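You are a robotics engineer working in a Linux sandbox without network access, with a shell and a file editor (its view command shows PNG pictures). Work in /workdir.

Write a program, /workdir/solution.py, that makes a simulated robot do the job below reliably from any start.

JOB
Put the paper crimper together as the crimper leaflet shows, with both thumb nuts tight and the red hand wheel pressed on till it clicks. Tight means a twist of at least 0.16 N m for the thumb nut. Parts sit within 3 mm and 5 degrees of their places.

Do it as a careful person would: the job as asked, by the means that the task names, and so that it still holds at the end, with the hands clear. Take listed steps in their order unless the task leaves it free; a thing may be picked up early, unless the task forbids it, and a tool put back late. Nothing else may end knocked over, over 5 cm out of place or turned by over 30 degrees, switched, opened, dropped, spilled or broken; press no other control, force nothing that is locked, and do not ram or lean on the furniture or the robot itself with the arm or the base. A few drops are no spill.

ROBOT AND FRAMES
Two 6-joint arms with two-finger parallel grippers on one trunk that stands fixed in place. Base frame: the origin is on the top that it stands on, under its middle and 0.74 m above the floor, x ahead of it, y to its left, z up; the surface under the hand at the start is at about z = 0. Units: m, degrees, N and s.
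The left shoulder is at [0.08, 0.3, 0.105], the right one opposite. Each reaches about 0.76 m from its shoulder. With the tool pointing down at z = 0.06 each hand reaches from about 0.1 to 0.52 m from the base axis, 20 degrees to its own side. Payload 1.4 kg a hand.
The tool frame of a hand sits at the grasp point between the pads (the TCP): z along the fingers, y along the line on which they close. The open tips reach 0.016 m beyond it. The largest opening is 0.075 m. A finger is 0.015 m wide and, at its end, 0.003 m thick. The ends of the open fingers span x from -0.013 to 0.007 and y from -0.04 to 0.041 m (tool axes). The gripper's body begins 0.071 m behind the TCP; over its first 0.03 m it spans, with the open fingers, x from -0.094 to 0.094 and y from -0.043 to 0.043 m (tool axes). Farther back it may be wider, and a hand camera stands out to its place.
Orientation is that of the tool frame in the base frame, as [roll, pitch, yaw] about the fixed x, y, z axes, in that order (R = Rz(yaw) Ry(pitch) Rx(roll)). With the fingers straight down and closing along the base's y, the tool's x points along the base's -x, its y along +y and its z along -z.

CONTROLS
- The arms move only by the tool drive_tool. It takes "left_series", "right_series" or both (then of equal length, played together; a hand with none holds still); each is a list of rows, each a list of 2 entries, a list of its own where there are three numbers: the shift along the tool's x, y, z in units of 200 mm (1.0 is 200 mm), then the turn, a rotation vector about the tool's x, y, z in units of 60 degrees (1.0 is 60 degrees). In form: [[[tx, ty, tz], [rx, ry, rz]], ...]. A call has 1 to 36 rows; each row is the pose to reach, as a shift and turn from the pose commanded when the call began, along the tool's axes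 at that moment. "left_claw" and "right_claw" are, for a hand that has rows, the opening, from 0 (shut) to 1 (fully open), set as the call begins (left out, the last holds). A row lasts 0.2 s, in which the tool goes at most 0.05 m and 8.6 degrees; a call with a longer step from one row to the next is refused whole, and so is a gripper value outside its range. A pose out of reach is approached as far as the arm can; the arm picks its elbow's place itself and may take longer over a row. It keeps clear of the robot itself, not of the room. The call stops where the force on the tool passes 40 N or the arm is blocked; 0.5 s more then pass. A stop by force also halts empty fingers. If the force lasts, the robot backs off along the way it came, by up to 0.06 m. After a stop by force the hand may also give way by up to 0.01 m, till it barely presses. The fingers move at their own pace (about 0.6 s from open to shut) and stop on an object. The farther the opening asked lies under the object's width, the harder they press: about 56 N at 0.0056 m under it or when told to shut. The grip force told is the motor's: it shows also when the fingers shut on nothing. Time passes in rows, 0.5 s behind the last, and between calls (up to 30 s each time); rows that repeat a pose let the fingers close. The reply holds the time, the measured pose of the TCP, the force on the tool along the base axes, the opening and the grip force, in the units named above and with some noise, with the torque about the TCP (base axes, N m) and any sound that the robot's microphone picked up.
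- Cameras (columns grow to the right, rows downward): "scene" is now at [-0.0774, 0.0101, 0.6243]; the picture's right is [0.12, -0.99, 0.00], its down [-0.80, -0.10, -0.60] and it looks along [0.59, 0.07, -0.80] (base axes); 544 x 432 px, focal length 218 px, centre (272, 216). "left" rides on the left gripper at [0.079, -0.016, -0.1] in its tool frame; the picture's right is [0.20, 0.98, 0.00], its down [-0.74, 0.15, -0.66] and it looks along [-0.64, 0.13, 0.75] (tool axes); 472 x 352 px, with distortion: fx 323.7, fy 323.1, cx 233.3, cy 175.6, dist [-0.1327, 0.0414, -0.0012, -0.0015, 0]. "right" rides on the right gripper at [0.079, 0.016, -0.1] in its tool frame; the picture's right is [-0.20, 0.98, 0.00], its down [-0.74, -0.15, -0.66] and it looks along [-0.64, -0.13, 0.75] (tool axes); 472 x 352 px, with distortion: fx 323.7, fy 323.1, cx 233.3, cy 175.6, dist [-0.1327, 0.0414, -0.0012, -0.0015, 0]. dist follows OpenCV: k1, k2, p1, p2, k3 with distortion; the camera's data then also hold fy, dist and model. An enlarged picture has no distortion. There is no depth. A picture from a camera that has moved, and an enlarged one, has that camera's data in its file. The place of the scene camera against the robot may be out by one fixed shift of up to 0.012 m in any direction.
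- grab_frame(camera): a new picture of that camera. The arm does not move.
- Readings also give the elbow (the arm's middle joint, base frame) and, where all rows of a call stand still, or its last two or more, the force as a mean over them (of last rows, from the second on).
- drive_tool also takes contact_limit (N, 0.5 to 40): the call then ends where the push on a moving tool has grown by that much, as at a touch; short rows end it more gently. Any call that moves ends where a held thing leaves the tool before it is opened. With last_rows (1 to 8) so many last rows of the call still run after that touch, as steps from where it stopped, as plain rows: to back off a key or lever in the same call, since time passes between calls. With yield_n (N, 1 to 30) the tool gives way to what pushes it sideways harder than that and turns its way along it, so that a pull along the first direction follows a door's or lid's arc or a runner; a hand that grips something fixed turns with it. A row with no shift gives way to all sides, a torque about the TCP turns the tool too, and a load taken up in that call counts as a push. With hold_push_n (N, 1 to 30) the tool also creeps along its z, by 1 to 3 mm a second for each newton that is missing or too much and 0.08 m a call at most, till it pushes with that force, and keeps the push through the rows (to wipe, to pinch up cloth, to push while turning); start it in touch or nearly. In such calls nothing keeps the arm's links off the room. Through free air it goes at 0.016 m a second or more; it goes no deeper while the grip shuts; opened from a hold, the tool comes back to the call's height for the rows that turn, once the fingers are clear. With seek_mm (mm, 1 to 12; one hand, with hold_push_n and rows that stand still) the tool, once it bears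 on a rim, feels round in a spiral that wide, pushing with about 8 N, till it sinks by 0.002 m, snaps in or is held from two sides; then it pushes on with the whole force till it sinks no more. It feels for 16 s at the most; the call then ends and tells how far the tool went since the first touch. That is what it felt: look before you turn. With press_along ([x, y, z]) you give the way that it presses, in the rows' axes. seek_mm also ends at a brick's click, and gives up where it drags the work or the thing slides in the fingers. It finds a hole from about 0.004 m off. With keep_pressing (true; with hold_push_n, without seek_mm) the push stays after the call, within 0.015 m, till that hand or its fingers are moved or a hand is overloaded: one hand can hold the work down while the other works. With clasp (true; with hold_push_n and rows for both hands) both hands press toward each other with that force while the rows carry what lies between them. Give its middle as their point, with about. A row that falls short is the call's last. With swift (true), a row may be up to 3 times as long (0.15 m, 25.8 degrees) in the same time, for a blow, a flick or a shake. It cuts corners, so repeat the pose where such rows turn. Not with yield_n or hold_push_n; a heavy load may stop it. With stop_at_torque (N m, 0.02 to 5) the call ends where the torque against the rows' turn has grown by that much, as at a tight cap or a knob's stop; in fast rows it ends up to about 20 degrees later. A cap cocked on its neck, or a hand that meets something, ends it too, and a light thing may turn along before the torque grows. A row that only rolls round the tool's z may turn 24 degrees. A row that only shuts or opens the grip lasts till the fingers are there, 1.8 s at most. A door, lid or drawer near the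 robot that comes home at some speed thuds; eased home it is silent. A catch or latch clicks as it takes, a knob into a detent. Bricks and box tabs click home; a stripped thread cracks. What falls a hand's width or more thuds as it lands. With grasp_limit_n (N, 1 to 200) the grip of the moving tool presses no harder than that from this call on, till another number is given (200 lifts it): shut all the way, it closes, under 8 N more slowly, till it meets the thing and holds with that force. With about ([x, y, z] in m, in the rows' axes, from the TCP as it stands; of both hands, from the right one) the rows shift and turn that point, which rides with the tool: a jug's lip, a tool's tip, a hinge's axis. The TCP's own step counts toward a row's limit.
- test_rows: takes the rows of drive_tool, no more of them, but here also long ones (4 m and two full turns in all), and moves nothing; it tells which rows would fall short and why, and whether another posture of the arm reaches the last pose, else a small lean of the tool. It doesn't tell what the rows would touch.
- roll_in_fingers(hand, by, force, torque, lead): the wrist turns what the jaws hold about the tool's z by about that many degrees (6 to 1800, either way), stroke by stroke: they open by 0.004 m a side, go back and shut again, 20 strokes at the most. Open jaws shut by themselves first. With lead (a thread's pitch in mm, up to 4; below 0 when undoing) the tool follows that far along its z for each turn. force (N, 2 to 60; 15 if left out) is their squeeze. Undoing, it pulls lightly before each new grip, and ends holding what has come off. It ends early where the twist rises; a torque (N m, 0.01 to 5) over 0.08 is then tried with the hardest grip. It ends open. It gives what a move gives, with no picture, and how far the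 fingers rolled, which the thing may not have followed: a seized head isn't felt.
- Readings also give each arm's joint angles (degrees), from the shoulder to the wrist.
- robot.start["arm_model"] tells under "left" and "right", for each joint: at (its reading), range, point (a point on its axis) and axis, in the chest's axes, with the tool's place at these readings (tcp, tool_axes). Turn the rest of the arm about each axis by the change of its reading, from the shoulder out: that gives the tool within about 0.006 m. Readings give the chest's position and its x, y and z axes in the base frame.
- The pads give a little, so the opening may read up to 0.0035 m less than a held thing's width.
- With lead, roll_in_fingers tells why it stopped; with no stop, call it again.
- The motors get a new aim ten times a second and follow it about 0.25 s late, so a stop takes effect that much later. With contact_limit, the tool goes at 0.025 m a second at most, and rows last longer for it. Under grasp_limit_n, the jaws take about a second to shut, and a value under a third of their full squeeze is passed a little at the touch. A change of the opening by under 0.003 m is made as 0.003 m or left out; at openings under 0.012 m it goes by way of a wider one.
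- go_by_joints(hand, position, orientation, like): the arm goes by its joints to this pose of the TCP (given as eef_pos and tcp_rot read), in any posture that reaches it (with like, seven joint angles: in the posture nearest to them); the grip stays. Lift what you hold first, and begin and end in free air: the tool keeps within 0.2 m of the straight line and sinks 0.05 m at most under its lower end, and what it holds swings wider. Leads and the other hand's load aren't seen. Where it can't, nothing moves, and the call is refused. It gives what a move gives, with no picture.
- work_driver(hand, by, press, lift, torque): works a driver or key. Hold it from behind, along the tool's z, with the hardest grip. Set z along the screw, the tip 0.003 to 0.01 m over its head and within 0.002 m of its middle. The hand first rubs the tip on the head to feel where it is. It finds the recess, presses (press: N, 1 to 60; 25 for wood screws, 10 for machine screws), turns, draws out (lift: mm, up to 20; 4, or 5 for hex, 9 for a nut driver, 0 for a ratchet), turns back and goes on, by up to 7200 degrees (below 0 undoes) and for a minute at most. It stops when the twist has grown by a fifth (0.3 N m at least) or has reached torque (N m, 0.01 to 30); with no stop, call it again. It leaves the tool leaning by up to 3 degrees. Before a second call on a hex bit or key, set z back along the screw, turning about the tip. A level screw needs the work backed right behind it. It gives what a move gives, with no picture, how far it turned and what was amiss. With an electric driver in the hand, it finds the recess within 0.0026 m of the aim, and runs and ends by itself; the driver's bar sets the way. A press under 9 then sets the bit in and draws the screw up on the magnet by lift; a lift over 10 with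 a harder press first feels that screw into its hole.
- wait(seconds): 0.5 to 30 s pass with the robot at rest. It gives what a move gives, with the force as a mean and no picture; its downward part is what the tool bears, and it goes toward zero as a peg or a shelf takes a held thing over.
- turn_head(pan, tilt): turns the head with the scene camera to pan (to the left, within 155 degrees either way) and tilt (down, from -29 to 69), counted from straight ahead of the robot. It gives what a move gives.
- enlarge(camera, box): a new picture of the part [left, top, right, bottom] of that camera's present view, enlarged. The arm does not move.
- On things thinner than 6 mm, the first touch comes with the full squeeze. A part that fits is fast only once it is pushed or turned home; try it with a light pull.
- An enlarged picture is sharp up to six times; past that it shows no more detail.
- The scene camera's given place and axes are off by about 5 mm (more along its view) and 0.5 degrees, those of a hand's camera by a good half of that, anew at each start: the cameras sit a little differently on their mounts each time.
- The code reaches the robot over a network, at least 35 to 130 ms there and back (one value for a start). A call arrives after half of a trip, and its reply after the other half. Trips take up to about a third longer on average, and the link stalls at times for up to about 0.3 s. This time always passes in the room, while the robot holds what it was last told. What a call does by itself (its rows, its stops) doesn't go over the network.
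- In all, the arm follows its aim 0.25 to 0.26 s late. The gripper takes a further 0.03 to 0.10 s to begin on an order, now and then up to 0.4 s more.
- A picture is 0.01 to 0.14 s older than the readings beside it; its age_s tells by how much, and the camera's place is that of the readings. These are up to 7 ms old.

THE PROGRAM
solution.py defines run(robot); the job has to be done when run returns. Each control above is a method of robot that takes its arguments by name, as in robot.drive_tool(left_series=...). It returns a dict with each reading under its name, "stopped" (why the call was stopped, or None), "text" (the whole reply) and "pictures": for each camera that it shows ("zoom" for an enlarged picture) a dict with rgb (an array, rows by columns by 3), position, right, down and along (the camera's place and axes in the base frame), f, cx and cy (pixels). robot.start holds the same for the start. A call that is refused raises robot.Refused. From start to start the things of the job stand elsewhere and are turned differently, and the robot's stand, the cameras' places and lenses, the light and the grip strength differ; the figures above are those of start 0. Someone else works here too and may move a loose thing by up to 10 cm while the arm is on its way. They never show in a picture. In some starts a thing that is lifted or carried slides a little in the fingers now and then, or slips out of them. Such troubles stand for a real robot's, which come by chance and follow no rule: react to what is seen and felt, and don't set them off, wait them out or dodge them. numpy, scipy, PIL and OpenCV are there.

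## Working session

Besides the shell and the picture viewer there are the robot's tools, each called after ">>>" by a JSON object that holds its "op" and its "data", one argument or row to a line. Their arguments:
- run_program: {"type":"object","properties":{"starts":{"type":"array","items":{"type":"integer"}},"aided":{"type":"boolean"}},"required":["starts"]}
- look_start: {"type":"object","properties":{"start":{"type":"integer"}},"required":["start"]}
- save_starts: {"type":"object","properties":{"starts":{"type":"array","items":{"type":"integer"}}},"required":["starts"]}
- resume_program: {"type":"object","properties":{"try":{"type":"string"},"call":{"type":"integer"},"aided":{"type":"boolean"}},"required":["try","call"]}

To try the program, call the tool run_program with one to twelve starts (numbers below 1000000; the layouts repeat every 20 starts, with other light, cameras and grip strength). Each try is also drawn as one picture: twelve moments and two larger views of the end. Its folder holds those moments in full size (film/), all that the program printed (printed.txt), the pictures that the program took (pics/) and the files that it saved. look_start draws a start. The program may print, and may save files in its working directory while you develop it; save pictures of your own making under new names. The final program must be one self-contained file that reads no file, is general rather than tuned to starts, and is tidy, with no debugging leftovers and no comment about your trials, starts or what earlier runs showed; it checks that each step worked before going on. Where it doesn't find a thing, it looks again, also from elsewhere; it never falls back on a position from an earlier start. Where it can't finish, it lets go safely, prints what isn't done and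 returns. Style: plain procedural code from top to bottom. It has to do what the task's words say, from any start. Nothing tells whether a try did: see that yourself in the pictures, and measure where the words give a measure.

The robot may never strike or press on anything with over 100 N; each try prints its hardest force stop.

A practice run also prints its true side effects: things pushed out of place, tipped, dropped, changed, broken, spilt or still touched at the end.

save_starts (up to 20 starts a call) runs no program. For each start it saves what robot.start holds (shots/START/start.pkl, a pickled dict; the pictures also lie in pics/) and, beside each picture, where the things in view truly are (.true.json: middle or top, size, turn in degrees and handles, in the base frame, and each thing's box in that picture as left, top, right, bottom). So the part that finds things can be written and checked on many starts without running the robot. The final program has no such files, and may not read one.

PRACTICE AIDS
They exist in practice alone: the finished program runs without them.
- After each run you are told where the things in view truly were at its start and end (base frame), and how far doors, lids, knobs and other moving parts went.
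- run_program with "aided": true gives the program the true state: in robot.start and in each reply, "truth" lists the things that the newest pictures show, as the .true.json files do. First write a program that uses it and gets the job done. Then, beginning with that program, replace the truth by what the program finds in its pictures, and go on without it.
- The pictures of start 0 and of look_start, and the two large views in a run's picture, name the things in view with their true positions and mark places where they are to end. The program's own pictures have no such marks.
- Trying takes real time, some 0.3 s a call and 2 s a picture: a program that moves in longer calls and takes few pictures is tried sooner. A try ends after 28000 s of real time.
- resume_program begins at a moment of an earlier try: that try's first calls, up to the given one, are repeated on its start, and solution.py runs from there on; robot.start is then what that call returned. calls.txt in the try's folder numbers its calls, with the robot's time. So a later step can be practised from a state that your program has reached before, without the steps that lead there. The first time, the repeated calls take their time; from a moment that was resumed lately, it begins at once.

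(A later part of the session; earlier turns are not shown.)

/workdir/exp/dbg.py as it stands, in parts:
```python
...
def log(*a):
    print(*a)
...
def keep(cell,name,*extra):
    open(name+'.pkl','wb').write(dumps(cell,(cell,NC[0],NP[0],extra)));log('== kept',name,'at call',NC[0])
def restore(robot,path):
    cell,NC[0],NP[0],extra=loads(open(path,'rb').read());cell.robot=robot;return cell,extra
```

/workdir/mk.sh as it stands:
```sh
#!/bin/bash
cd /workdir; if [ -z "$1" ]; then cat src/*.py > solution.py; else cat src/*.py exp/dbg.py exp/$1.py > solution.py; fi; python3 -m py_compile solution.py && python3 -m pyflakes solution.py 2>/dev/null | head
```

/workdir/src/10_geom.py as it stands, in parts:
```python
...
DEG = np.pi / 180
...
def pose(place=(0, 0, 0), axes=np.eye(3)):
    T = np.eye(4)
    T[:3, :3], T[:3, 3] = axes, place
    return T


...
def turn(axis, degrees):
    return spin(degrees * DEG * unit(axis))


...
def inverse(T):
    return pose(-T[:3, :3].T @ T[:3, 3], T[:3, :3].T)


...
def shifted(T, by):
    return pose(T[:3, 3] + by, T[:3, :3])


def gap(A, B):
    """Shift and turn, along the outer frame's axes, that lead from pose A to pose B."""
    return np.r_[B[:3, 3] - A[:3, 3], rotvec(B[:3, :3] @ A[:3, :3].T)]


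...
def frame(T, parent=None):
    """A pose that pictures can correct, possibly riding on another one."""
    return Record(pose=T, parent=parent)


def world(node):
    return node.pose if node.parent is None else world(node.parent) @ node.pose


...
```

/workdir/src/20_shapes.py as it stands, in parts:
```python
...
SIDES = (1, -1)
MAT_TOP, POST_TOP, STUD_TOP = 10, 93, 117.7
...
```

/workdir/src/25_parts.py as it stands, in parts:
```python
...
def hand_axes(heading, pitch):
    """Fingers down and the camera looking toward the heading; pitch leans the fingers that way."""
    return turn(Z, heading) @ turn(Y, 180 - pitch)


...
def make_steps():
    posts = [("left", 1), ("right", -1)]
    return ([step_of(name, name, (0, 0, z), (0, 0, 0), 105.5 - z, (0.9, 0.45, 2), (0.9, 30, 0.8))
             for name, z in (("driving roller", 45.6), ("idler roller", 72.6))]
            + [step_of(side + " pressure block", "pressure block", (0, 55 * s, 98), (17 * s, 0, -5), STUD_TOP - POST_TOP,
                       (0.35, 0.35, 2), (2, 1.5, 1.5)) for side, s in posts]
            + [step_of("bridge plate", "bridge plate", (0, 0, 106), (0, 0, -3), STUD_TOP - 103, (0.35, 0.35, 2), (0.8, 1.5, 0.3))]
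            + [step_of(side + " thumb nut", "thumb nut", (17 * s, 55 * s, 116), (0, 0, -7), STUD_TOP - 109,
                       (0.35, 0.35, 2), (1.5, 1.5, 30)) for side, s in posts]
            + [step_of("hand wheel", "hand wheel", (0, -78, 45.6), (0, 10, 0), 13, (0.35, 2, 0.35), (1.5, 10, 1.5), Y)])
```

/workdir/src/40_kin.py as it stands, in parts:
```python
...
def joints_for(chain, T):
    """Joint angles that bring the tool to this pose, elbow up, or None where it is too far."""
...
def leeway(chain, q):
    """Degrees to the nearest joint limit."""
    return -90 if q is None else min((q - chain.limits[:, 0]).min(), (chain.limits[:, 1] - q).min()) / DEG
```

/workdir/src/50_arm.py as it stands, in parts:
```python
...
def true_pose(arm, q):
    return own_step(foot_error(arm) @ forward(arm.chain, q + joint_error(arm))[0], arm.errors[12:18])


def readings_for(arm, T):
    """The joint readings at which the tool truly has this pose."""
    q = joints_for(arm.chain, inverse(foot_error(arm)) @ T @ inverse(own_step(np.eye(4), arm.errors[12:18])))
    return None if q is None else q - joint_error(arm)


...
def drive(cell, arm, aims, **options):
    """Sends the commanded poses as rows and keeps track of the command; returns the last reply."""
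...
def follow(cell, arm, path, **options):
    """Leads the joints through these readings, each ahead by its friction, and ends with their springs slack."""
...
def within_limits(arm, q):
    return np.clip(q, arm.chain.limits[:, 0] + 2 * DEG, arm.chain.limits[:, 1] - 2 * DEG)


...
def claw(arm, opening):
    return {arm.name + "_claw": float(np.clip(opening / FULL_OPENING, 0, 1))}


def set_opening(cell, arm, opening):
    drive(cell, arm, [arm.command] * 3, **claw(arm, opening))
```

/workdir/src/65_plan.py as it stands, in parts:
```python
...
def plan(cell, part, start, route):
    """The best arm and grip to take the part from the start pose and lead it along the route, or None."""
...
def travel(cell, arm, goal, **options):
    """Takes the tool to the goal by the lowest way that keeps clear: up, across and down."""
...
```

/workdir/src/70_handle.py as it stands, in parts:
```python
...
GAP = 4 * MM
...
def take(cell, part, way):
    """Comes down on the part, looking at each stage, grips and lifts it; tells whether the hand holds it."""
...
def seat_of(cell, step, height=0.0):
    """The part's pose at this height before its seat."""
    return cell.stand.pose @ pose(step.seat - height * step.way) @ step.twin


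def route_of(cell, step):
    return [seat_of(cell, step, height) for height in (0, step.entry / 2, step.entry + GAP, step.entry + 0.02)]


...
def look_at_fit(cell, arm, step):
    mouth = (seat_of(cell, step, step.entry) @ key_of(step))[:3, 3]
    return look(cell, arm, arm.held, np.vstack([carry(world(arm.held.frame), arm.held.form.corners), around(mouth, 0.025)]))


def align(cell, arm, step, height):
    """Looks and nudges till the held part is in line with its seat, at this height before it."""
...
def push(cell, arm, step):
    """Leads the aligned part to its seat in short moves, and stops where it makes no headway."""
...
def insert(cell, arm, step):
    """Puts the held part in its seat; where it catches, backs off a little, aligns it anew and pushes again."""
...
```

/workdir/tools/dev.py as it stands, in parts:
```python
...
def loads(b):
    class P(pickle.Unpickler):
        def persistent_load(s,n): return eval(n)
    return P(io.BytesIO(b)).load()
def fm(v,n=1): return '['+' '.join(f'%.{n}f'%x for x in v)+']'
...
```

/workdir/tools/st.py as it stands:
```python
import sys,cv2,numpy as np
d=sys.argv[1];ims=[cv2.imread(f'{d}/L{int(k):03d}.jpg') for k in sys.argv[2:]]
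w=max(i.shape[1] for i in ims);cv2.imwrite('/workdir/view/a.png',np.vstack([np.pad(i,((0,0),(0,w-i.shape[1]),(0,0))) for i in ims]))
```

```bash
cd /workdir && python3 - <<'E'
s=open('src/25_parts.py').read()
s=s.replace("(0, 55 * s, 98)","(0, 55 * s, 98.7)").replace("STUD_TOP - POST_TOP,","STUD_TOP - 93.7,").replace("(0, 0, 106), (0, 0, -3), STUD_TOP - 103","(0, 0, 107), (0, 0, -3), STUD_TOP - 104").replace("55 * s, 116), (0, 0, -7), STUD_TOP - 109","55 * s, 117), (0, 0, -7), STUD_TOP - 110")
open('src/25_parts.py','w').write(s)
E
cat > /tmp/a.py <<'E'
import sys;sys.path.insert(0,'/workdir/tools')
from dev import *
cell=loads(open('/workdir/runs/013_start18/s5.pkl','rb').read())[0]
print(cell.arms[0].chain.limits.T/DEG)
for a in cell.arms: print(a.name,fm(a.errors[:6]/DEG),fm(a.errors[6:18]*np.r_[U,U]),fm(a.lead.ravel()/DEG,2))
H=range(-180,180,20);print(' '*22,' '.join('%4d'%h for h in H))
for sx,sy in((.305,0),(.305,-.05),(.305,-.1),(.305,.05),(.255,0)):
  for s in SIDES:
    for a in cell.arms:
        if a.side!=s and abs(sy)<.04: continue
        P=np.array([sx+.017*s,sy+.055*s,.132])
        print(sx,'%5.2f'%sy,'stud%2d'%s,a.name[0],'  ',' '.join('%4.0f'%leeway(a.chain,joints_for(a.chain,pose(P,hand_axes(h,0)))) for h in H))
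E
python3 /tmp/a.py
```

```text
[[-148.  -88.    2.  -88.    2. -118.]
 [ 173.  118.  175.   88.  178.  118.]]
left [-0.3 1.3 -0.3 -0.3 -1.4 -3.1] [-9.4 -0.6 -1.1 0.0 -1.3 0.5 1.5 -0.6 -0.4 0.1 0.1 0.2] [-0.45 -1.39 -0.92 -0.82 -1.01 -0.76 0.53 1.06 1.08 0.28 1.16 0.73]
right [0.1 0.7 -0.2 0.8 1.0 1.2] [-1.6 -2.2 -2.0 0.1 -0.7 0.3 1.7 0.4 -1.2 -0.1 0.3 0.0] [-0.42 -1.49 -1.31 -0.97 -1.00 -0.78 0.44 1.22 0.60 0.98 0.61 0.90]
                       -180 -160 -140 -120 -100  -80  -60  -40  -20    0   20   40   60   80  100  120  140  160
0.305  0.00 stud 1 l     -14    8    8    7    5    4    3    3    3    4    6    7    8    1  -20  -43  -58  -36
0.305  0.00 stud-1 r      -9  -31  -54  -47  -24   -3   10    9    8    7    6    6    6    6    7    8    9   10
0.305 -0.05 stud 1 l      -8    6    4    1   -1   -3   -4   -4   -3   -1    1    3    5   -5  -27  -49  -53  -30
0.305 -0.05 stud 1 r      -8  -29  -52  -50  -28   -6    5    2   -0   -3   -5   -7   -7   -5   -3    0    3    5
0.305 -0.05 stud-1 l      -7  -15  -90  -90  -90  -90  -90  -90  -90  -90  -90  -14   -6  -19  -41  -61  -39  -18
0.305 -0.05 stud-1 r     -15  -38  -61  -39  -17    5   11   10   10    9    9    9    9    9   10   10   11    6
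0.305 -0.10 stud 1 l      -4   -1   -4  -10  -90  -90  -90  -90  -90  -17   -8   -3    0  -10  -32  -54  -48  -26
0.305 -0.10 stud 1 r     -13  -35  -57  -44  -22   -0    8    6    5    3    2    2    2    3    4    6    7    8
0.305 -0.10 stud-1 l     -90  -90  -90  -90  -90  -90  -90  -90  -90  -90  -90  -90  -90  -90  -90  -90  -90  -90
0.305 -0.10 stud-1 r     -24  -47  -53  -29   -7   11   11   11   11   10   10   10   10   11   11   11   11   -1
0.305  0.05 stud 1 l     -20    2   10    9    8    8    7    7    7    7    8    9   10    9  -13  -35  -58  -43
0.305  0.05 stud 1 r     -15  -21  -43  -59  -37  -15  -90  -90  -90  -90  -90  -90  -90  -90  -90  -90  -90  -90
0.305  0.05 stud-1 l      -3    7    5    3    1   -0   -1   -1    0    2    4    6    7  -10  -32  -54  -47  -25
0.305  0.05 stud-1 r      -4  -26  -48  -53  -31   -9    8    6    5    3    1    1    0    1    3    4    6    7
0.255  0.00 stud 1 l      -6   10   10    9    8    7    7    7    7    8    9   10   10   -5  -27  -49  -51  -29
0.255  0.00 stud-1 r      -1  -23  -46  -55  -32   -9   11   11   10   10    9    9    9    9    9   10   10   11
```

```bash
cd /workdir && cat > exp/e9.py <<'E'
def twist(cell,arm,centre,by,sink,pace=6,**o):
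    T=true_pose(arm,arm.q);n=int(abs(by)/pace)+1
    path=[readings_for(arm,pose(centre-sink*Z*min(1,(k+1)/n),turn(Z,by*(k+1)/n))@pose(-centre)@T) for k in range(n)]
    r=follow(cell,arm,[within_limits(arm,q) for q in path],**o)
    e=gap(arm.tool.pose,true_pose(arm,path[-1]))
    log('  tw',by,'z %.1f'%(arm.tool.pose[2,3]*1e3),'short',fm(e*U),'F',fm(r[arm.name+'_ft_force'],0),'M',fm(r[arm.name+'_wrist_torque'],2),'w %.1f'%(arm.opening*1e3),'lee %.0f'%min(leeway(arm.chain,q) for q in path));return r
def run(robot):
    cell,_=restore(robot,'/workdir/runs/013_start18/s5.pkl')
    for p in cell.parts:
        if p.placed and p.name[0] in 'pb': p.frame.pose=shifted(p.frame.pose,Z*.0009)
        if p.name=='thumb nut': p.grips=[g for g in p.grips if abs(g.pose[2,2]+np.cos(15*DEG))<.001]
    step=make_steps()[5];arm=cell.arms[0];cell.arms.reverse()
    ways=[(w,p) for p in cell.parts if p.name==step.name for w in [plan(cell,p,p.frame.pose,route_of(cell,step))] if w]
    way,part=min(ways,key=lambda x:x[0].cost);arm=way.arm
    c=seat_of(cell,step)[:3,3];d=c-arm.chain.points[0];rad=np.arctan2(d[1],d[0])/DEG;print(arm.name,rad)
    if not take(cell,part,way): return
    step.twin=pose(axes=turn(Z,rad+45))
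    travel(cell,arm,seat_of(cell,step,step.entry+GAP+.012)@inverse(part.frame.pose))
    align(cell,arm,step,step.entry+GAP);push(cell,arm,step);look_at_fit(cell,arm,step)
    keep(cell,'n0',part,step)
    hold=inverse(part.frame.pose)
    for k in range(9):
        arm.touching=True;twist(cell,arm,c,-90,.0015)
        if k in(0,3,8): look_at_fit(cell,arm,step)
        z=world(part.frame)[2,3];set_opening(cell,arm,.036);arm.touching=False
        twist(cell,arm,c,90,0,7.5);set_opening(cell,arm,0)
    keep(cell,'n1',part,step)
    print(LAST[0]['text'])
E
./mk.sh e9
```

```text
(no output)
```

>>> {"op": "resume_program", "data": {
  "try": "013_start18",
  "call": 303
}}

```text
start 18: the program ran to its end; ended at 549 s after 97 calls; force stops 0; side effects: pc nut0 is still touched; picture: runs/014_start18/film.png
truly, at the start (base frame, m): driving roller middle [0.265, 0.24, 0.024], turned 12.0 degrees; idler roller middle [0.327, 0.246, 0.024], turned -4.0 degrees; pressure block middle [0.269, -0.096, 0.024], turned -90.0 degrees; pressure block middle [0.269, -0.162, 0.024], turned -90.0 degrees; bridge plate middle [0.363, -0.136, 0.023], turned -90.0 degrees; thumb nut middle [0.442, -0.015, 0.017], turned 46.0 degrees; thumb nut middle [0.382, -0.013, 0.017], turned -51.0 degrees; hand wheel middle [0.404, 0.236, 0.03], turned -180.0 degrees; crimper stand middle [0.305, 0.05, 0.064], turned -90.0 degrees; crimper project board middle [0.337, 0.05, 0.014], turned -90.0 degrees; crimper leaflet middle [0.577, 0.05, 0.133], turned -90.0 degrees; red twine spool middle [0.677, -0.48, 0.04], turned 90.0 degrees; green twine spool middle [0.637, -0.56, 0.04], turned 90.0 degrees; purple scrapbook album middle [0.617, 0.625, 0.048], turned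 -95.0 degrees; grey scrapbook album middle [0.617, 0.625, 0.016], turned -87.0 degrees
truly, at the end (base frame, m): driving roller middle [0.306, 0.04, 0.046], turned -180.0 degrees; idler roller middle [0.305, 0.049, 0.073], turned 0.0 degrees; pressure block middle [0.306, 0.106, 0.091], turned -90.0 degrees; pressure block middle [0.306, -0.006, 0.091], turned -90.0 degrees; bridge plate middle [0.306, 0.05, 0.107], turned -89.0 degrees; thumb nut middle [0.322, 0.105, 0.121], turned 25.0 degrees; thumb nut middle [0.382, -0.013, 0.017], turned -51.0 degrees; hand wheel middle [0.404, 0.236, 0.03], turned -180.0 degrees; crimper stand middle [0.305, 0.05, 0.064], turned -90.0 degrees; crimper project board middle [0.337, 0.05, 0.014], turned -90.0 degrees; crimper leaflet middle [0.577, 0.05, 0.133], turned -90.0 degrees; green twine spool middle [0.637, -0.56, 0.04], turned 90.0 degrees; red twine spool middle [0.677, -0.48, 0.04], turned 90.0 degrees
 1 -0] M [-0.03 -0.04 -0.03] w 23.9 lee 20
  tw 90 z 132.3 short [0.3 0.5 0.5 -0.1 0.0 -0.1] F [1 0 -1] M [-0.03 -0.03 -0.01] w 35.9 lee 20
  tw -90 z 131.9 short [0.6 0.2 -0.9 0.3 0.2 -0.1] F [-0 0 0] M [0.01 0.08 0.05] w 23.9 lee 20
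 L59 c374 thumb ok sup 0.84/74 0.84/81 0.70/30 0.92/320 dT [1.0 1.1 0.5 -0.1 0.2 0.2] dP [1.8 0.5 -1.2 -0.2 -2.1 0.0] at [18.5 49.6 117.8 -1.4 -2.1 -82.9]
  tw 90 z 131.3 short [0.9 -0.8 1.0 0.0 0.1 -0.1] F [-0 -2 -0] M [-0.03 0.00 0.00] w 35.9 lee 20
  tw -90 z 131.0 short [0.9 -1.8 -1.3 -0.5 0.1 -0.3] F [1 -1 1] M [0.16 0.09 0.05] w 24.1 lee 21
  tw 90 z 131.3 short [0.4 0.3 -0.4 0.2 -0.0 0.1] F [-1 2 -2] M [-0.03 0.00 -0.05] w 36.1 lee 20
  tw -90 z 130.5 short [0.6 -0.7 -0.8 -0.0 -0.1 -0.5] F [1 -0 0] M [0.03 0.29 0.03] w 23.9 lee 20
  tw 90 z 130.2 short [0.2 -0.4 0.4 -0.2 -0.2 0.0] F [1 -1 0] M [0.04 0.03 0.00] w 35.9 lee 19
  tw -90 z 129.7 short [1.2 0.0 -1.0 0.2 0.0 -0.2] F [-2 1 -0] M [0.23 0.31 0.03] w 23.9 lee 20
  tw 90 z 130.6 short [-0.7 -0.6 -0.6 0.1 0.1 -0.1] F [1 -1 1] M [0.03 0.07 0.00] w 35.9 lee 19
  tw -90 z 130.4 short [0.4 0.7 -1.2 0.2 -0.0 -0.3] F [-0 -0 -0] M [-0.01 0.13 0.06] w 23.9 lee 20
  tw 90 z 130.6 short [-0.6 0.7 -0.2 0.1 0.3 -0.0] F [-2 1 -1] M [-0.04 -0.04 -0.01] w 35.9 lee 19
  tw -90 z 130.3 short [0.6 0.4 -1.0 0.3 -0.0 -0.4] F [0 1 0] M [-0.11 0.11 0.07] w 23.9 lee 20
 L60 c397 thumb ok sup 0.95/61 0.81/81 0.87/39 0.92/352 dT [0.1 0.4 0.2 -0.2 0.2 -0.0] dP [2.1 0.3 -2.4 -0.0 -2.3 -0.0] at [19.5 46.1 113.5 -2.6 -3.8 -81.1]
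  tw 90 z 130.8 short [-0.2 0.4 -0.3 -0.1 -0.1 0.1] F [0 -1 -0] M [0.00 0.00 -0.01] w 35.9 lee 19
== kept n1 at call 400
time_s: 549.1
left_eef_pos: [0.326, 0.1045, 0.1316]
left_tcp_rot: [179.1, 15.7, -168.5]
left_ft_force: [2.5, -2.0, 0.6]
left_mean force: [2.09, -1.84, 0.4]
left_wrist_torque: [0.07, 0.0, 0.03]
left_grip_width: 0.0239
left_grip_force: 50.9
left_joint angles: [37.0, 10.0, 0.0, 91.2, 69.0, 102.3, 47.6]
left_elbow: [0.1131, 0.2599, 0.365]
right_eef_pos: [0.2872, -0.4205, 0.1552]
right_tcp_rot: [179.4, 17.2, 155.6]
right_ft_force: [-0.6, 0.6, -0.7]
right_mean force: [-0.56, 0.3, -0.26]
right_wrist_torque: [0.0, 0.02, 0.0]
right_grip_width: 0.075
right_grip_force: 0.0
right_joint angles: [-28.4, -9.1, 0.0, 105.6, 66.4, 88.2, -3.9]
right_elbow: [0.041, -0.2898, 0.3658]
left joints allow a turn about the tool's z of: [170.0, -70.0]
chest position: [-0.0, -0.0, 0.105]
chest axes: [[1.0, 0.0, 0.0], [0.0, 1.0, 0.0], [0.0, 0.0, 1.0]]
head pan, tilt: [7.7, 52.1]
```

```bash
cd /workdir && grep -v '^   n' runs/014_start18/printed.txt | cut -c1-190 | head -30; python3 tools/st.py runs/014_start18 56 57 60
```

```text
left -37.37708954428214
 L46 c307 thumb ok sup 1.00/108 1.00/108 0.98/96 0.95/34 dT [-0.6 -2.4 -0.1 -0.1 -0.1 -0.2] dP [-0.7 0.8 1.0 0.1 -0.2 -0.0] at [135.8 -63.3 17.9 0.3 0.1 -0.1]
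   s [-0.6 1.5 -17.6] short [1.2 -0.7 4.3 -0.4 -0.6 -0.2] F [9 -7 2] w 42.0
 L47 c311 thumb ok sup 1.00/108 0.98/108 0.99/64 0.87/37 dT [1.1 -0.4 -0.5 -0.0 -0.2 -0.0] dP [-0.3 -0.2 0.1 0.0 0.4 -0.0] at [135.7 -63.3 18.0 0.3 0.5 -0.0]
   s [-0.1 -0.4 -9.1] short [1.2 -1.5 0.9 -0.3 -0.1 0.0] F [-1 1 -2] w 42.0
 L48 c315 thumb ok sup 1.00/108 0.97/108 1.00/42 0.98/30 dT [0.0 -0.6 0.1 -0.0 -0.0 -0.0] dP [0.2 0.2 -0.3 -0.1 -0.2 -0.1] at [136.0 -63.2 17.7 0.2 0.3 -0.1]
   s [0.0 0.0 40.0] short [0.2 0.7 -7.8 0.6 0.7 0.0] F [-11 9 -6] w 24.1
 L49 c321 thumb ok sup 1.00/78 1.00/73 1.00/21 0.86/157 dT [-0.7 1.0 0.7 -0.0 -0.1 0.3] dP [0.5 -0.1 0.0 0.1 0.1 -0.0] at [15.9 56.4 145.2 -0.1 -0.1 7.2]
   s [0.5 -1.5 -14.5] short [-1.0 -0.1 -1.4 0.2 0.1 -0.1] F [-0 -0 0] w 24.1
 L50 c327 thumb ok sup 1.00/77 1.00/75 1.00/20 0.90/127 dT [-1.3 -0.5 1.0 -0.3 0.2 -0.0] dP [0.0 -0.0 -0.0 -0.1 0.1 -0.0] at [16.1 54.6 130.8 -0.2 0.7 6.7]
 L51 c330 thumb ok sup 1.00/78 1.00/76 1.00/20 0.90/127 dT [-0.9 -0.2 1.3 -0.2 0.1 -0.0] dP [-0.0 0.0 0.0 0.0 -0.0 0.0] at [16.1 54.6 131.0 -0.2 0.7 6.7]
 L52 c333 thumb ok sup 1.00/78 1.00/75 1.00/20 0.90/127 dT [-0.9 -0.2 1.3 -0.2 0.1 -0.1] dP [0.0 0.0 -0.0 -0.0 0.0 -0.0] at [16.1 54.6 131.0 -0.2 0.7 6.7]
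 L53 c336 thumb ok sup 1.00/77 1.00/75 1.00/20 0.90/125 dT [-0.8 -0.2 1.2 -0.2 0.1 -0.1] dP [0.1 0.0 -0.0 0.0 0.0 -0.0] at [16.1 54.5 131.0 -0.2 0.7 6.7]
 L54 c339 thumb ok sup 1.00/78 1.00/75 1.00/20 0.90/127 dT [-0.7 -0.2 1.2 -0.1 0.1 -0.1] dP [-0.1 -0.0 0.0 -0.0 0.0 -0.0] at [16.0 54.5 131.1 -0.2 0.7 6.7]
 L55 c344 thumb ok sup 1.00/77 1.00/75 1.00/19 0.90/123 dT [-0.9 0.0 1.2 -0.1 0.2 -0.1] dP [0.0 0.0 -0.0 -0.0 -0.0 -0.0] at [16.1 54.9 129.7 0.1 0.9 6.0]
 L56 c347 thumb ok sup 1.00/78 1.00/75 1.00/19 0.90/123 dT [-0.8 -0.2 1.2 -0.1 0.1 -0.1] dP [-0.0 -0.0 0.0 -0.0 -0.1 0.0] at [16.0 54.9 129.7 0.1 0.8 6.0]
   s [0.4 -0.2 -8.9] short [-0.1 -0.8 -8.4 0.5 0.8 0.4] F [-0 -1 5] w 24.1
 L57 c355 thumb ok sup 0.96/78 0.99/82 1.00/18 0.91/120 dT [-2.0 -0.8 1.2 -0.0 -0.1 -0.3] dP [-0.4 0.0 -0.2 0.1 1.4 -0.0] at [14.9 54.8 124.0 -0.6 0.4 6.8]
== kept n0 at call 355
  tw -90 z 135.9 short [1.5 0.8 -1.6 0.2 -0.0 0.2] F [-0 -0 0] M [0.09 -0.16 -0.01] w 24.1 lee 18
 L58 c359 thumb ok sup 0.99/75 0.97/81 0.72/29 0.91/310 dT [0.8 1.0 -0.2 -0.1 0.2 0.0] dP [1.3 0.1 -0.9 -0.0 -0.8 -0.0] at [17.2 55.0 122.3 -0.8 0.3 -83.4]
  tw 90 z 133.5 short [0.1 0.3 2.2 -0.1 -0.2 0.1] F [3 -2 1] M [-0.01 0.01 -0.04] w 36.1 lee 20
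  tw -90 z 133.1 short [0.6 -0.6 -1.0 -0.0 0.0 -0.2] F [0 0 1] M [0.05 -0.08 -0.01] w 24.1 lee 19
  tw 90 z 133.1 short [-1.1 -0.3 0.1 -0.2 -0.2 -0.1] F [2 -2 1] M [0.01 0.00 0.01] w 36.1 lee 20
  tw -90 z 132.8 short [0.8 -0.1 -1.1 0.2 -0.1 0.1] F [-1 1 -0] M [-0.03 -0.04 -0.03] w 23.9 lee 20
  tw 90 z 132.3 short [0.3 0.5 0.5 -0.1 0.0 -0.1] F [1 0 -1] M [-0.03 -0.03 -0.01] w 35.9 lee 20
  tw -90 z 131.9 short [0.6 0.2 -0.9 0.3 0.2 -0.1] F [-0 0 0] M [0.01 0.08 0.05] w 23.9 lee 20
 L59 c374 thumb ok sup 0.84/74 0.84/81 0.70/30 0.92/320 dT [1.0 1.1 0.5 -0.1 0.2 0.2] dP [1.8 0.5 -1.2 -0.2 -2.1 0.0] at [18.5 49.6 117.8 -1.4 -2.1 -82.9]
  tw 90 z 131.3 short [0.9 -0.8 1.0 0.0 0.1 -0.1] F [-0 -2 -0] M [-0.03 0.00 0.00] w 35.9 lee 20
  tw -90 z 131.0 short [0.9 -1.8 -1.3 -0.5 0.1 -0.3] F [1 -1 1] M [0.16 0.09 0.05] w 24.1 lee 21
```

View /workdir/view/a.png

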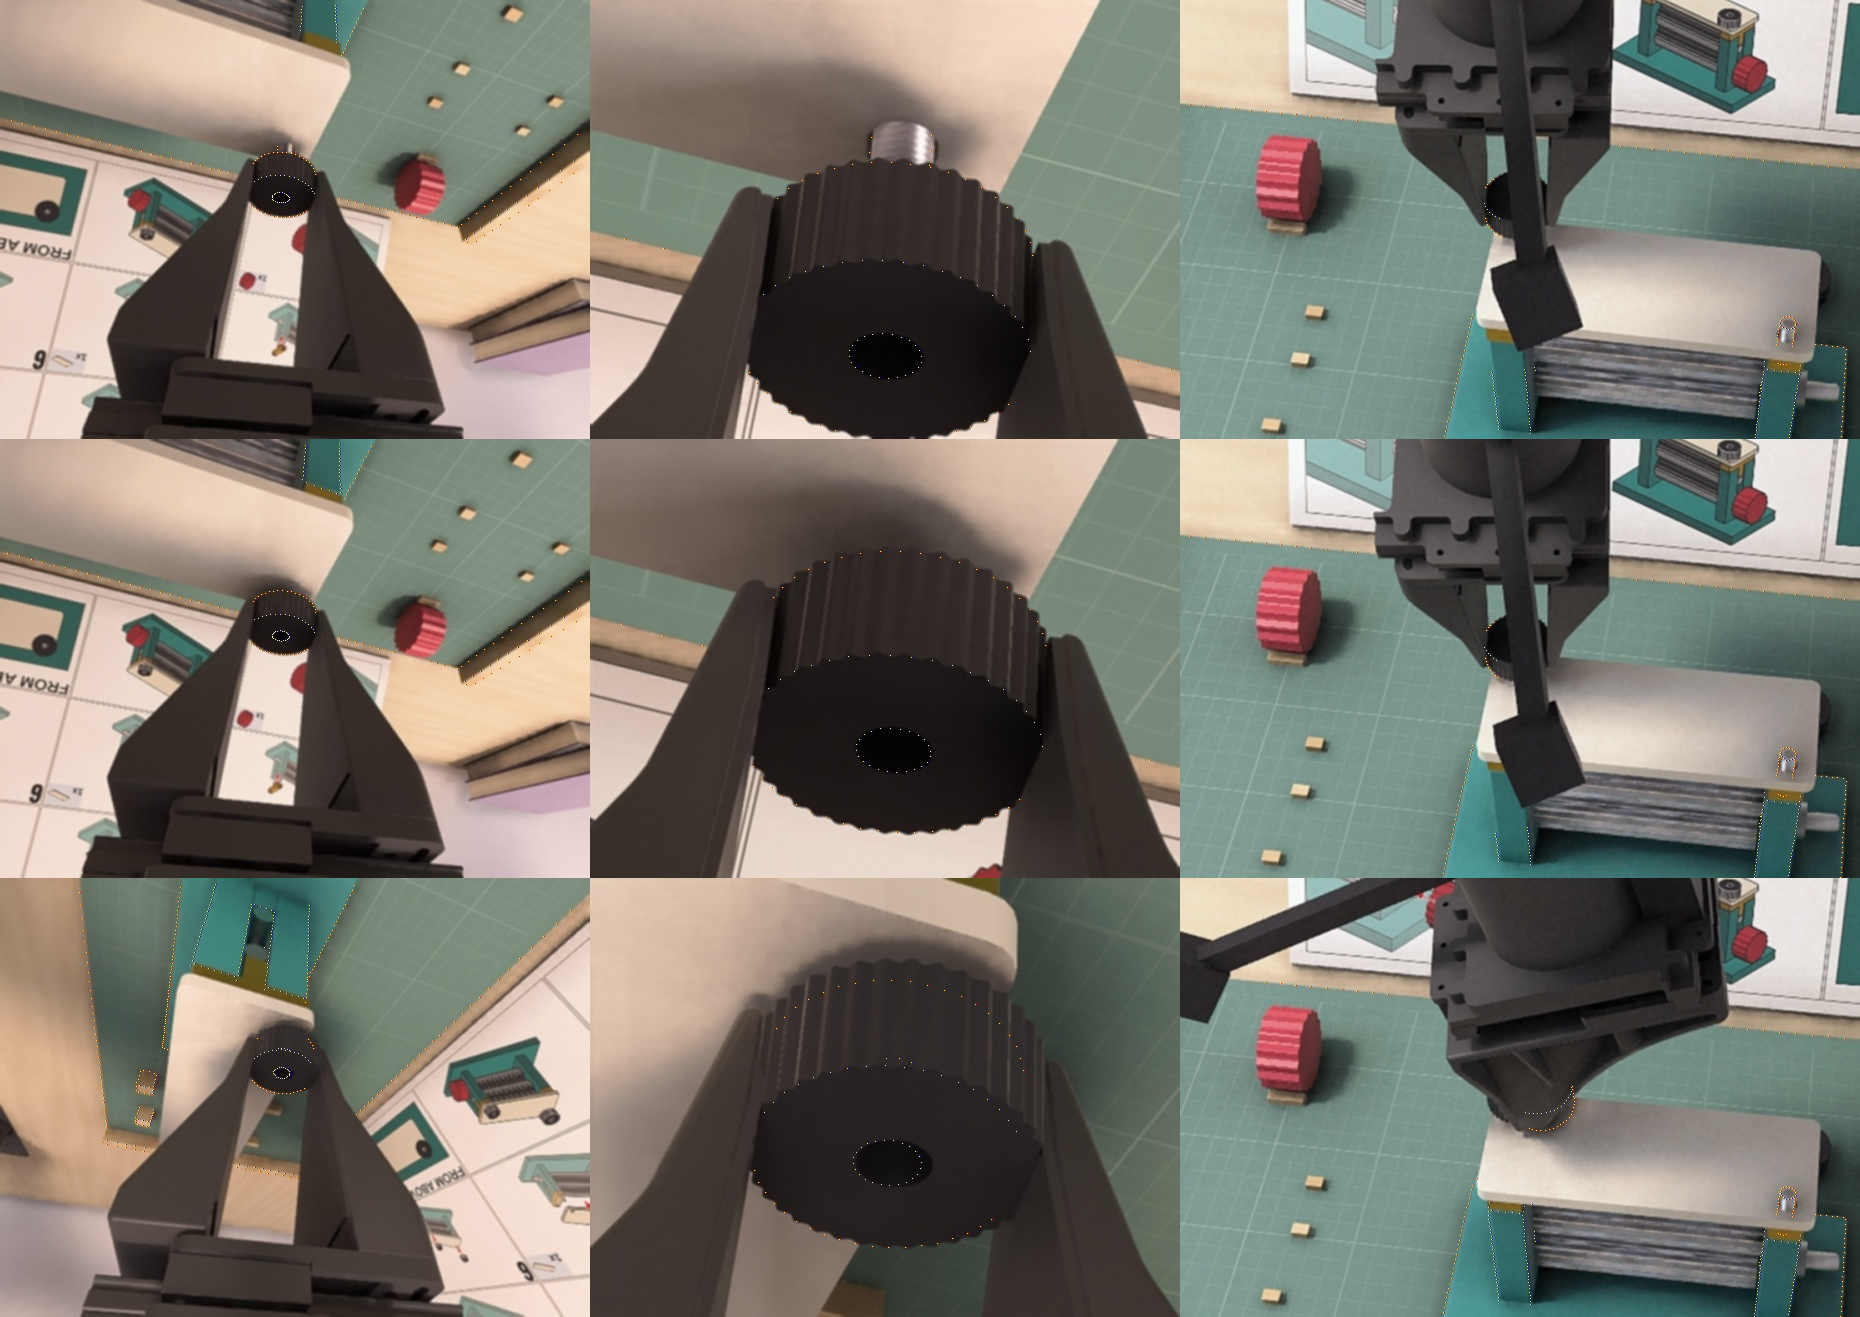

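```bash
cd /workdir && python3 - <<'E'
s=open('exp/e9.py').read()
s=s[:s.index('def run')]+'''def run(robot):
    cell,(part,step)=restore(robot,'/workdir/runs/014_start18/n1.pkl');arm=cell.arms[1];c=seat_of(cell,step)[:3,3]
    for k in range(16):
        arm.touching=True;r=twist(cell,arm,c,-90,.001,stop_at_torque=.1,grasp_limit_n=12)
        if r['stopped']: break
        set_opening(cell,arm,.036);arm.touching=False
        follow(cell,arm,[readings_for(arm,pose(c+.0005*Z,turn(Z,a))@pose(-c)@arm.tool.pose) for a in np.arange(7.5,91,7.5)]);set_opening(cell,arm,0)
    keep(cell,'n2',part,step);print(k,r['text'][:600])
    drive(cell,arm,[arm.command]*4,grasp_limit_n=200,**claw(arm,0))
    C=arm.command;T0=arm.tool.pose;o=''
    for a in list(range(1,10))+list(range(10,50,3)):
        r=drive(cell,arm,[pose(c,turn(Z,-a))@pose(-c)@C]*3)
        o+='%d:%.1f,%.2f '%(a,-gap(T0,arm.tool.pose)[5]/DEG,r['left_wrist_torque'][2])
    print(o,r['left_grip_force'])
'''
open('exp/e10.py','w').write(s)
E
./mk.sh e10
```

```text
(no output)
```

>>> {"op": "resume_program", "data": {
  "try": "014_start18",
  "call": 400
}}

```text
start 18: the program ran to its end; ended at 807 s after 85 calls; force stops 0; side effects: pc nut0 is still touched; picture: runs/015_start18/film.png
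truly, at the start (base frame, m): driving roller middle [0.265, 0.24, 0.024], turned 12.0 degrees; idler roller middle [0.327, 0.246, 0.024], turned -4.0 degrees; pressure block middle [0.269, -0.096, 0.024], turned -90.0 degrees; pressure block middle [0.269, -0.162, 0.024], turned -90.0 degrees; bridge plate middle [0.363, -0.136, 0.023], turned -90.0 degrees; thumb nut middle [0.442, -0.015, 0.017], turned 46.0 degrees; thumb nut middle [0.382, -0.013, 0.017], turned -51.0 degrees; hand wheel middle [0.404, 0.236, 0.03], turned -180.0 degrees; crimper stand middle [0.305, 0.05, 0.064], turned -90.0 degrees; crimper project board middle [0.337, 0.05, 0.014], turned -90.0 degrees; crimper leaflet middle [0.577, 0.05, 0.133], turned -90.0 degrees; red twine spool middle [0.677, -0.48, 0.04], turned 90.0 degrees; green twine spool middle [0.637, -0.56, 0.04], turned 90.0 degrees; purple scrapbook album middle [0.617, 0.625, 0.048], turned -95.0 degrees; grey scrapbook album middle [0.617, 0.625, 0.016], turned -87.0 degrees
truly, at the end (base frame, m): driving roller middle [0.306, 0.04, 0.046], turned -180.0 degrees; idler roller middle [0.305, 0.049, 0.073], turned 0.0 degrees; bridge plate middle [0.306, 0.05, 0.107], turned -89.0 degrees; thumb nut middle [0.322, 0.105, 0.117], turned 103.0 degrees; hand wheel middle [0.404, 0.236, 0.03], turned -180.0 degrees; crimper stand middle [0.305, 0.05, 0.064], turned -90.0 degrees; crimper project board middle [0.337, 0.05, 0.014], turned -90.0 degrees; crimper leaflet middle [0.577, 0.05, 0.133], turned -90.0 degrees; green twine spool middle [0.637, -0.56, 0.04], turned 90.0 degrees; red twine spool middle [0.677, -0.48, 0.04], turned 90.0 degrees
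0 z 130.1 short [1.1 -1.5 -0.9 -0.4 -0.1 -0.1] F [1 0 1] M [0.08 0.08 -0.01] w 24.5 lee 20
  tw -90 z 130.6 short [0.3 -1.2 -0.8 -0.3 -0.2 -0.5] F [1 -1 0] M [0.08 0.08 0.05] w 24.5 lee 19
  tw -90 z 130.6 short [0.7 -0.1 -0.7 -0.2 -0.1 -0.4] F [1 -0 -0] M [0.08 -0.03 0.05] w 24.7 lee 19
  tw -90 z 131.4 short [0.3 0.1 -0.6 0.2 0.1 -0.3] F [-2 0 -1] M [0.07 0.15 0.10] w 24.7 lee 18
  tw -90 z 132.3 short [0.4 -0.3 -1.0 0.2 0.1 -0.0] F [-1 2 0] M [-0.01 0.10 0.01] w 24.7 lee 17
  tw -90 z 132.4 short [0.3 -1.4 -0.9 -0.4 -0.2 -0.3] F [1 -1 0] M [0.13 0.11 0.03] w 24.5 lee 17
  tw -90 z 132.5 short [0.2 -1.3 -0.8 -0.0 -0.1 -0.3] F [0 -2 -0] M [0.03 0.02 -0.02] w 24.5 lee 17
  tw -90 z 132.6 short [0.9 -0.1 -0.3 0.2 0.0 -0.2] F [-0 0 0] M [0.02 0.13 0.02] w 24.5 lee 16
  tw -90 z 133.3 short [-0.4 -0.8 -0.8 -0.1 0.2 -0.4] F [-1 2 -1] M [0.09 0.10 0.03] w 24.5 lee 16
  tw -90 z 133.5 short [0.6 -0.4 -0.9 0.1 -0.0 -0.4] F [1 -1 1] M [0.02 0.07 0.06] w 24.5 lee 16
  tw -90 z 134.1 short [0.1 0.3 -0.9 0.7 0.0 -0.2] F [1 -0 -1] M [0.07 0.03 0.03] w 24.5 lee 15
  tw -90 z 134.2 short [0.0 -0.9 -0.8 0.1 0.1 -0.3] F [1 -2 1] M [0.02 0.04 0.10] w 24.5 lee 15
  tw -90 z 135.9 short [0.4 -0.8 -0.8 -0.2 -0.1 -0.5] F [-1 -0 1] M [0.10 0.01 0.06] w 24.3 lee 15
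  tw -90 z 136.2 short [0.6 -1.1 -0.8 0.1 0.2 -0.3] F [-4 3 -0] M [0.03 -0.03 0.03] w 24.3 lee 14
   ! 461 drive_tool stopped in row 9 (left hand): the held thing left the tool; the commanded pose is now the measured one []
  tw -90 z 136.9 short [16.7 -2.2 -1.0 -2.0 -1.3 -40.6] F [0 1 -1] M [0.01 0.01 -0.02] w 0.0 lee 14
== kept n2 at call 461
15 time_s: 778.9
left_eef_pos: [0.3046, 0.1169, 0.1378]
left_tcp_rot: [177.5, 9.3, 146.3]
left_ft_force: [0.2, 0.9, -0.8]
left_wrist_torque: [0.01, 0.01, -0.02]
left_grip_width: 0.0
left_grip_force: 39.7
left_joint angles: [37.9, 8.5, 0.0, 91.6, 70.8, 93.1, 4.2]
left_elbow: [0.1069, 0.264, 0.3659]
right_eef_pos: [0.2876, -0.4207, 0.1549]
right_tcp_rot: [179.3, 17.2, 155.6]
right_ft_force: [1.0, -0.1, 0.5]
right_wrist_torque: [-0.02, 0.0, -0.01]
right_grip_width: 0.075
right_grip_force: 0.1
right_joint angles: [-28.5, -9.0, 0.0, 105.5, 66.4, 88.1, -3.9]
right_elbow: [0.0409, -0.29, 0.3662]
left jo
1:0.1,0.05 2:0.6,0.06 3:1.7,0.11 4:2.6,0.10 5:3.7,0.07 6:4.6,0.07 7:5.8,0.08 8:6.5,0.08 9:7.4,0.09 10:8.5,0.09 13:11.6,0.12 16:14.6,0.09 19:17.5,0.10 22:20.5,0.06 25:23.6,0.06 28:26.6,0.08 31:29.6,0.08 34:32.6,0.06 37:35.8,0.09 40:38.5,0.09 43:41.6,0.09 46:44.6,0.09 49:47.4,0.10  39.2
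```

```bash
cd /workdir && ls && wc -l src/*.py exp/*.py && cat mk.sh
```

```text
__pycache__
exp
mk.sh
pics
runs
shots
solution.py
src
start0
tools
view
   81 src/10_geom.py
  143 src/20_shapes.py
   60 src/25_parts.py
  189 src/30_see.py
   62 src/40_kin.py
  183 src/50_arm.py
   96 src/55_look.py
  112 src/60_find.py
  107 src/65_plan.py
  166 src/70_handle.py
   60 exp/base.py
   59 exp/dbg.py
   18 exp/e1.py
   20 exp/e10.py
   31 exp/e2.py
   21 exp/e3.py
   40 exp/e4.py
   23 exp/e5.py
   29 exp/e6.py
   11 exp/e7.py
   20 exp/e8.py
   28 exp/e9.py
 1559 total
#!/bin/bash
cd /workdir; if [ -z "$1" ]; then cat src/*.py > solution.py; else cat src/*.py exp/dbg.py exp/$1.py > solution.py; fi; python3 -m py_compile solution.py && python3 -m pyflakes solution.py 2>/dev/null | head
```

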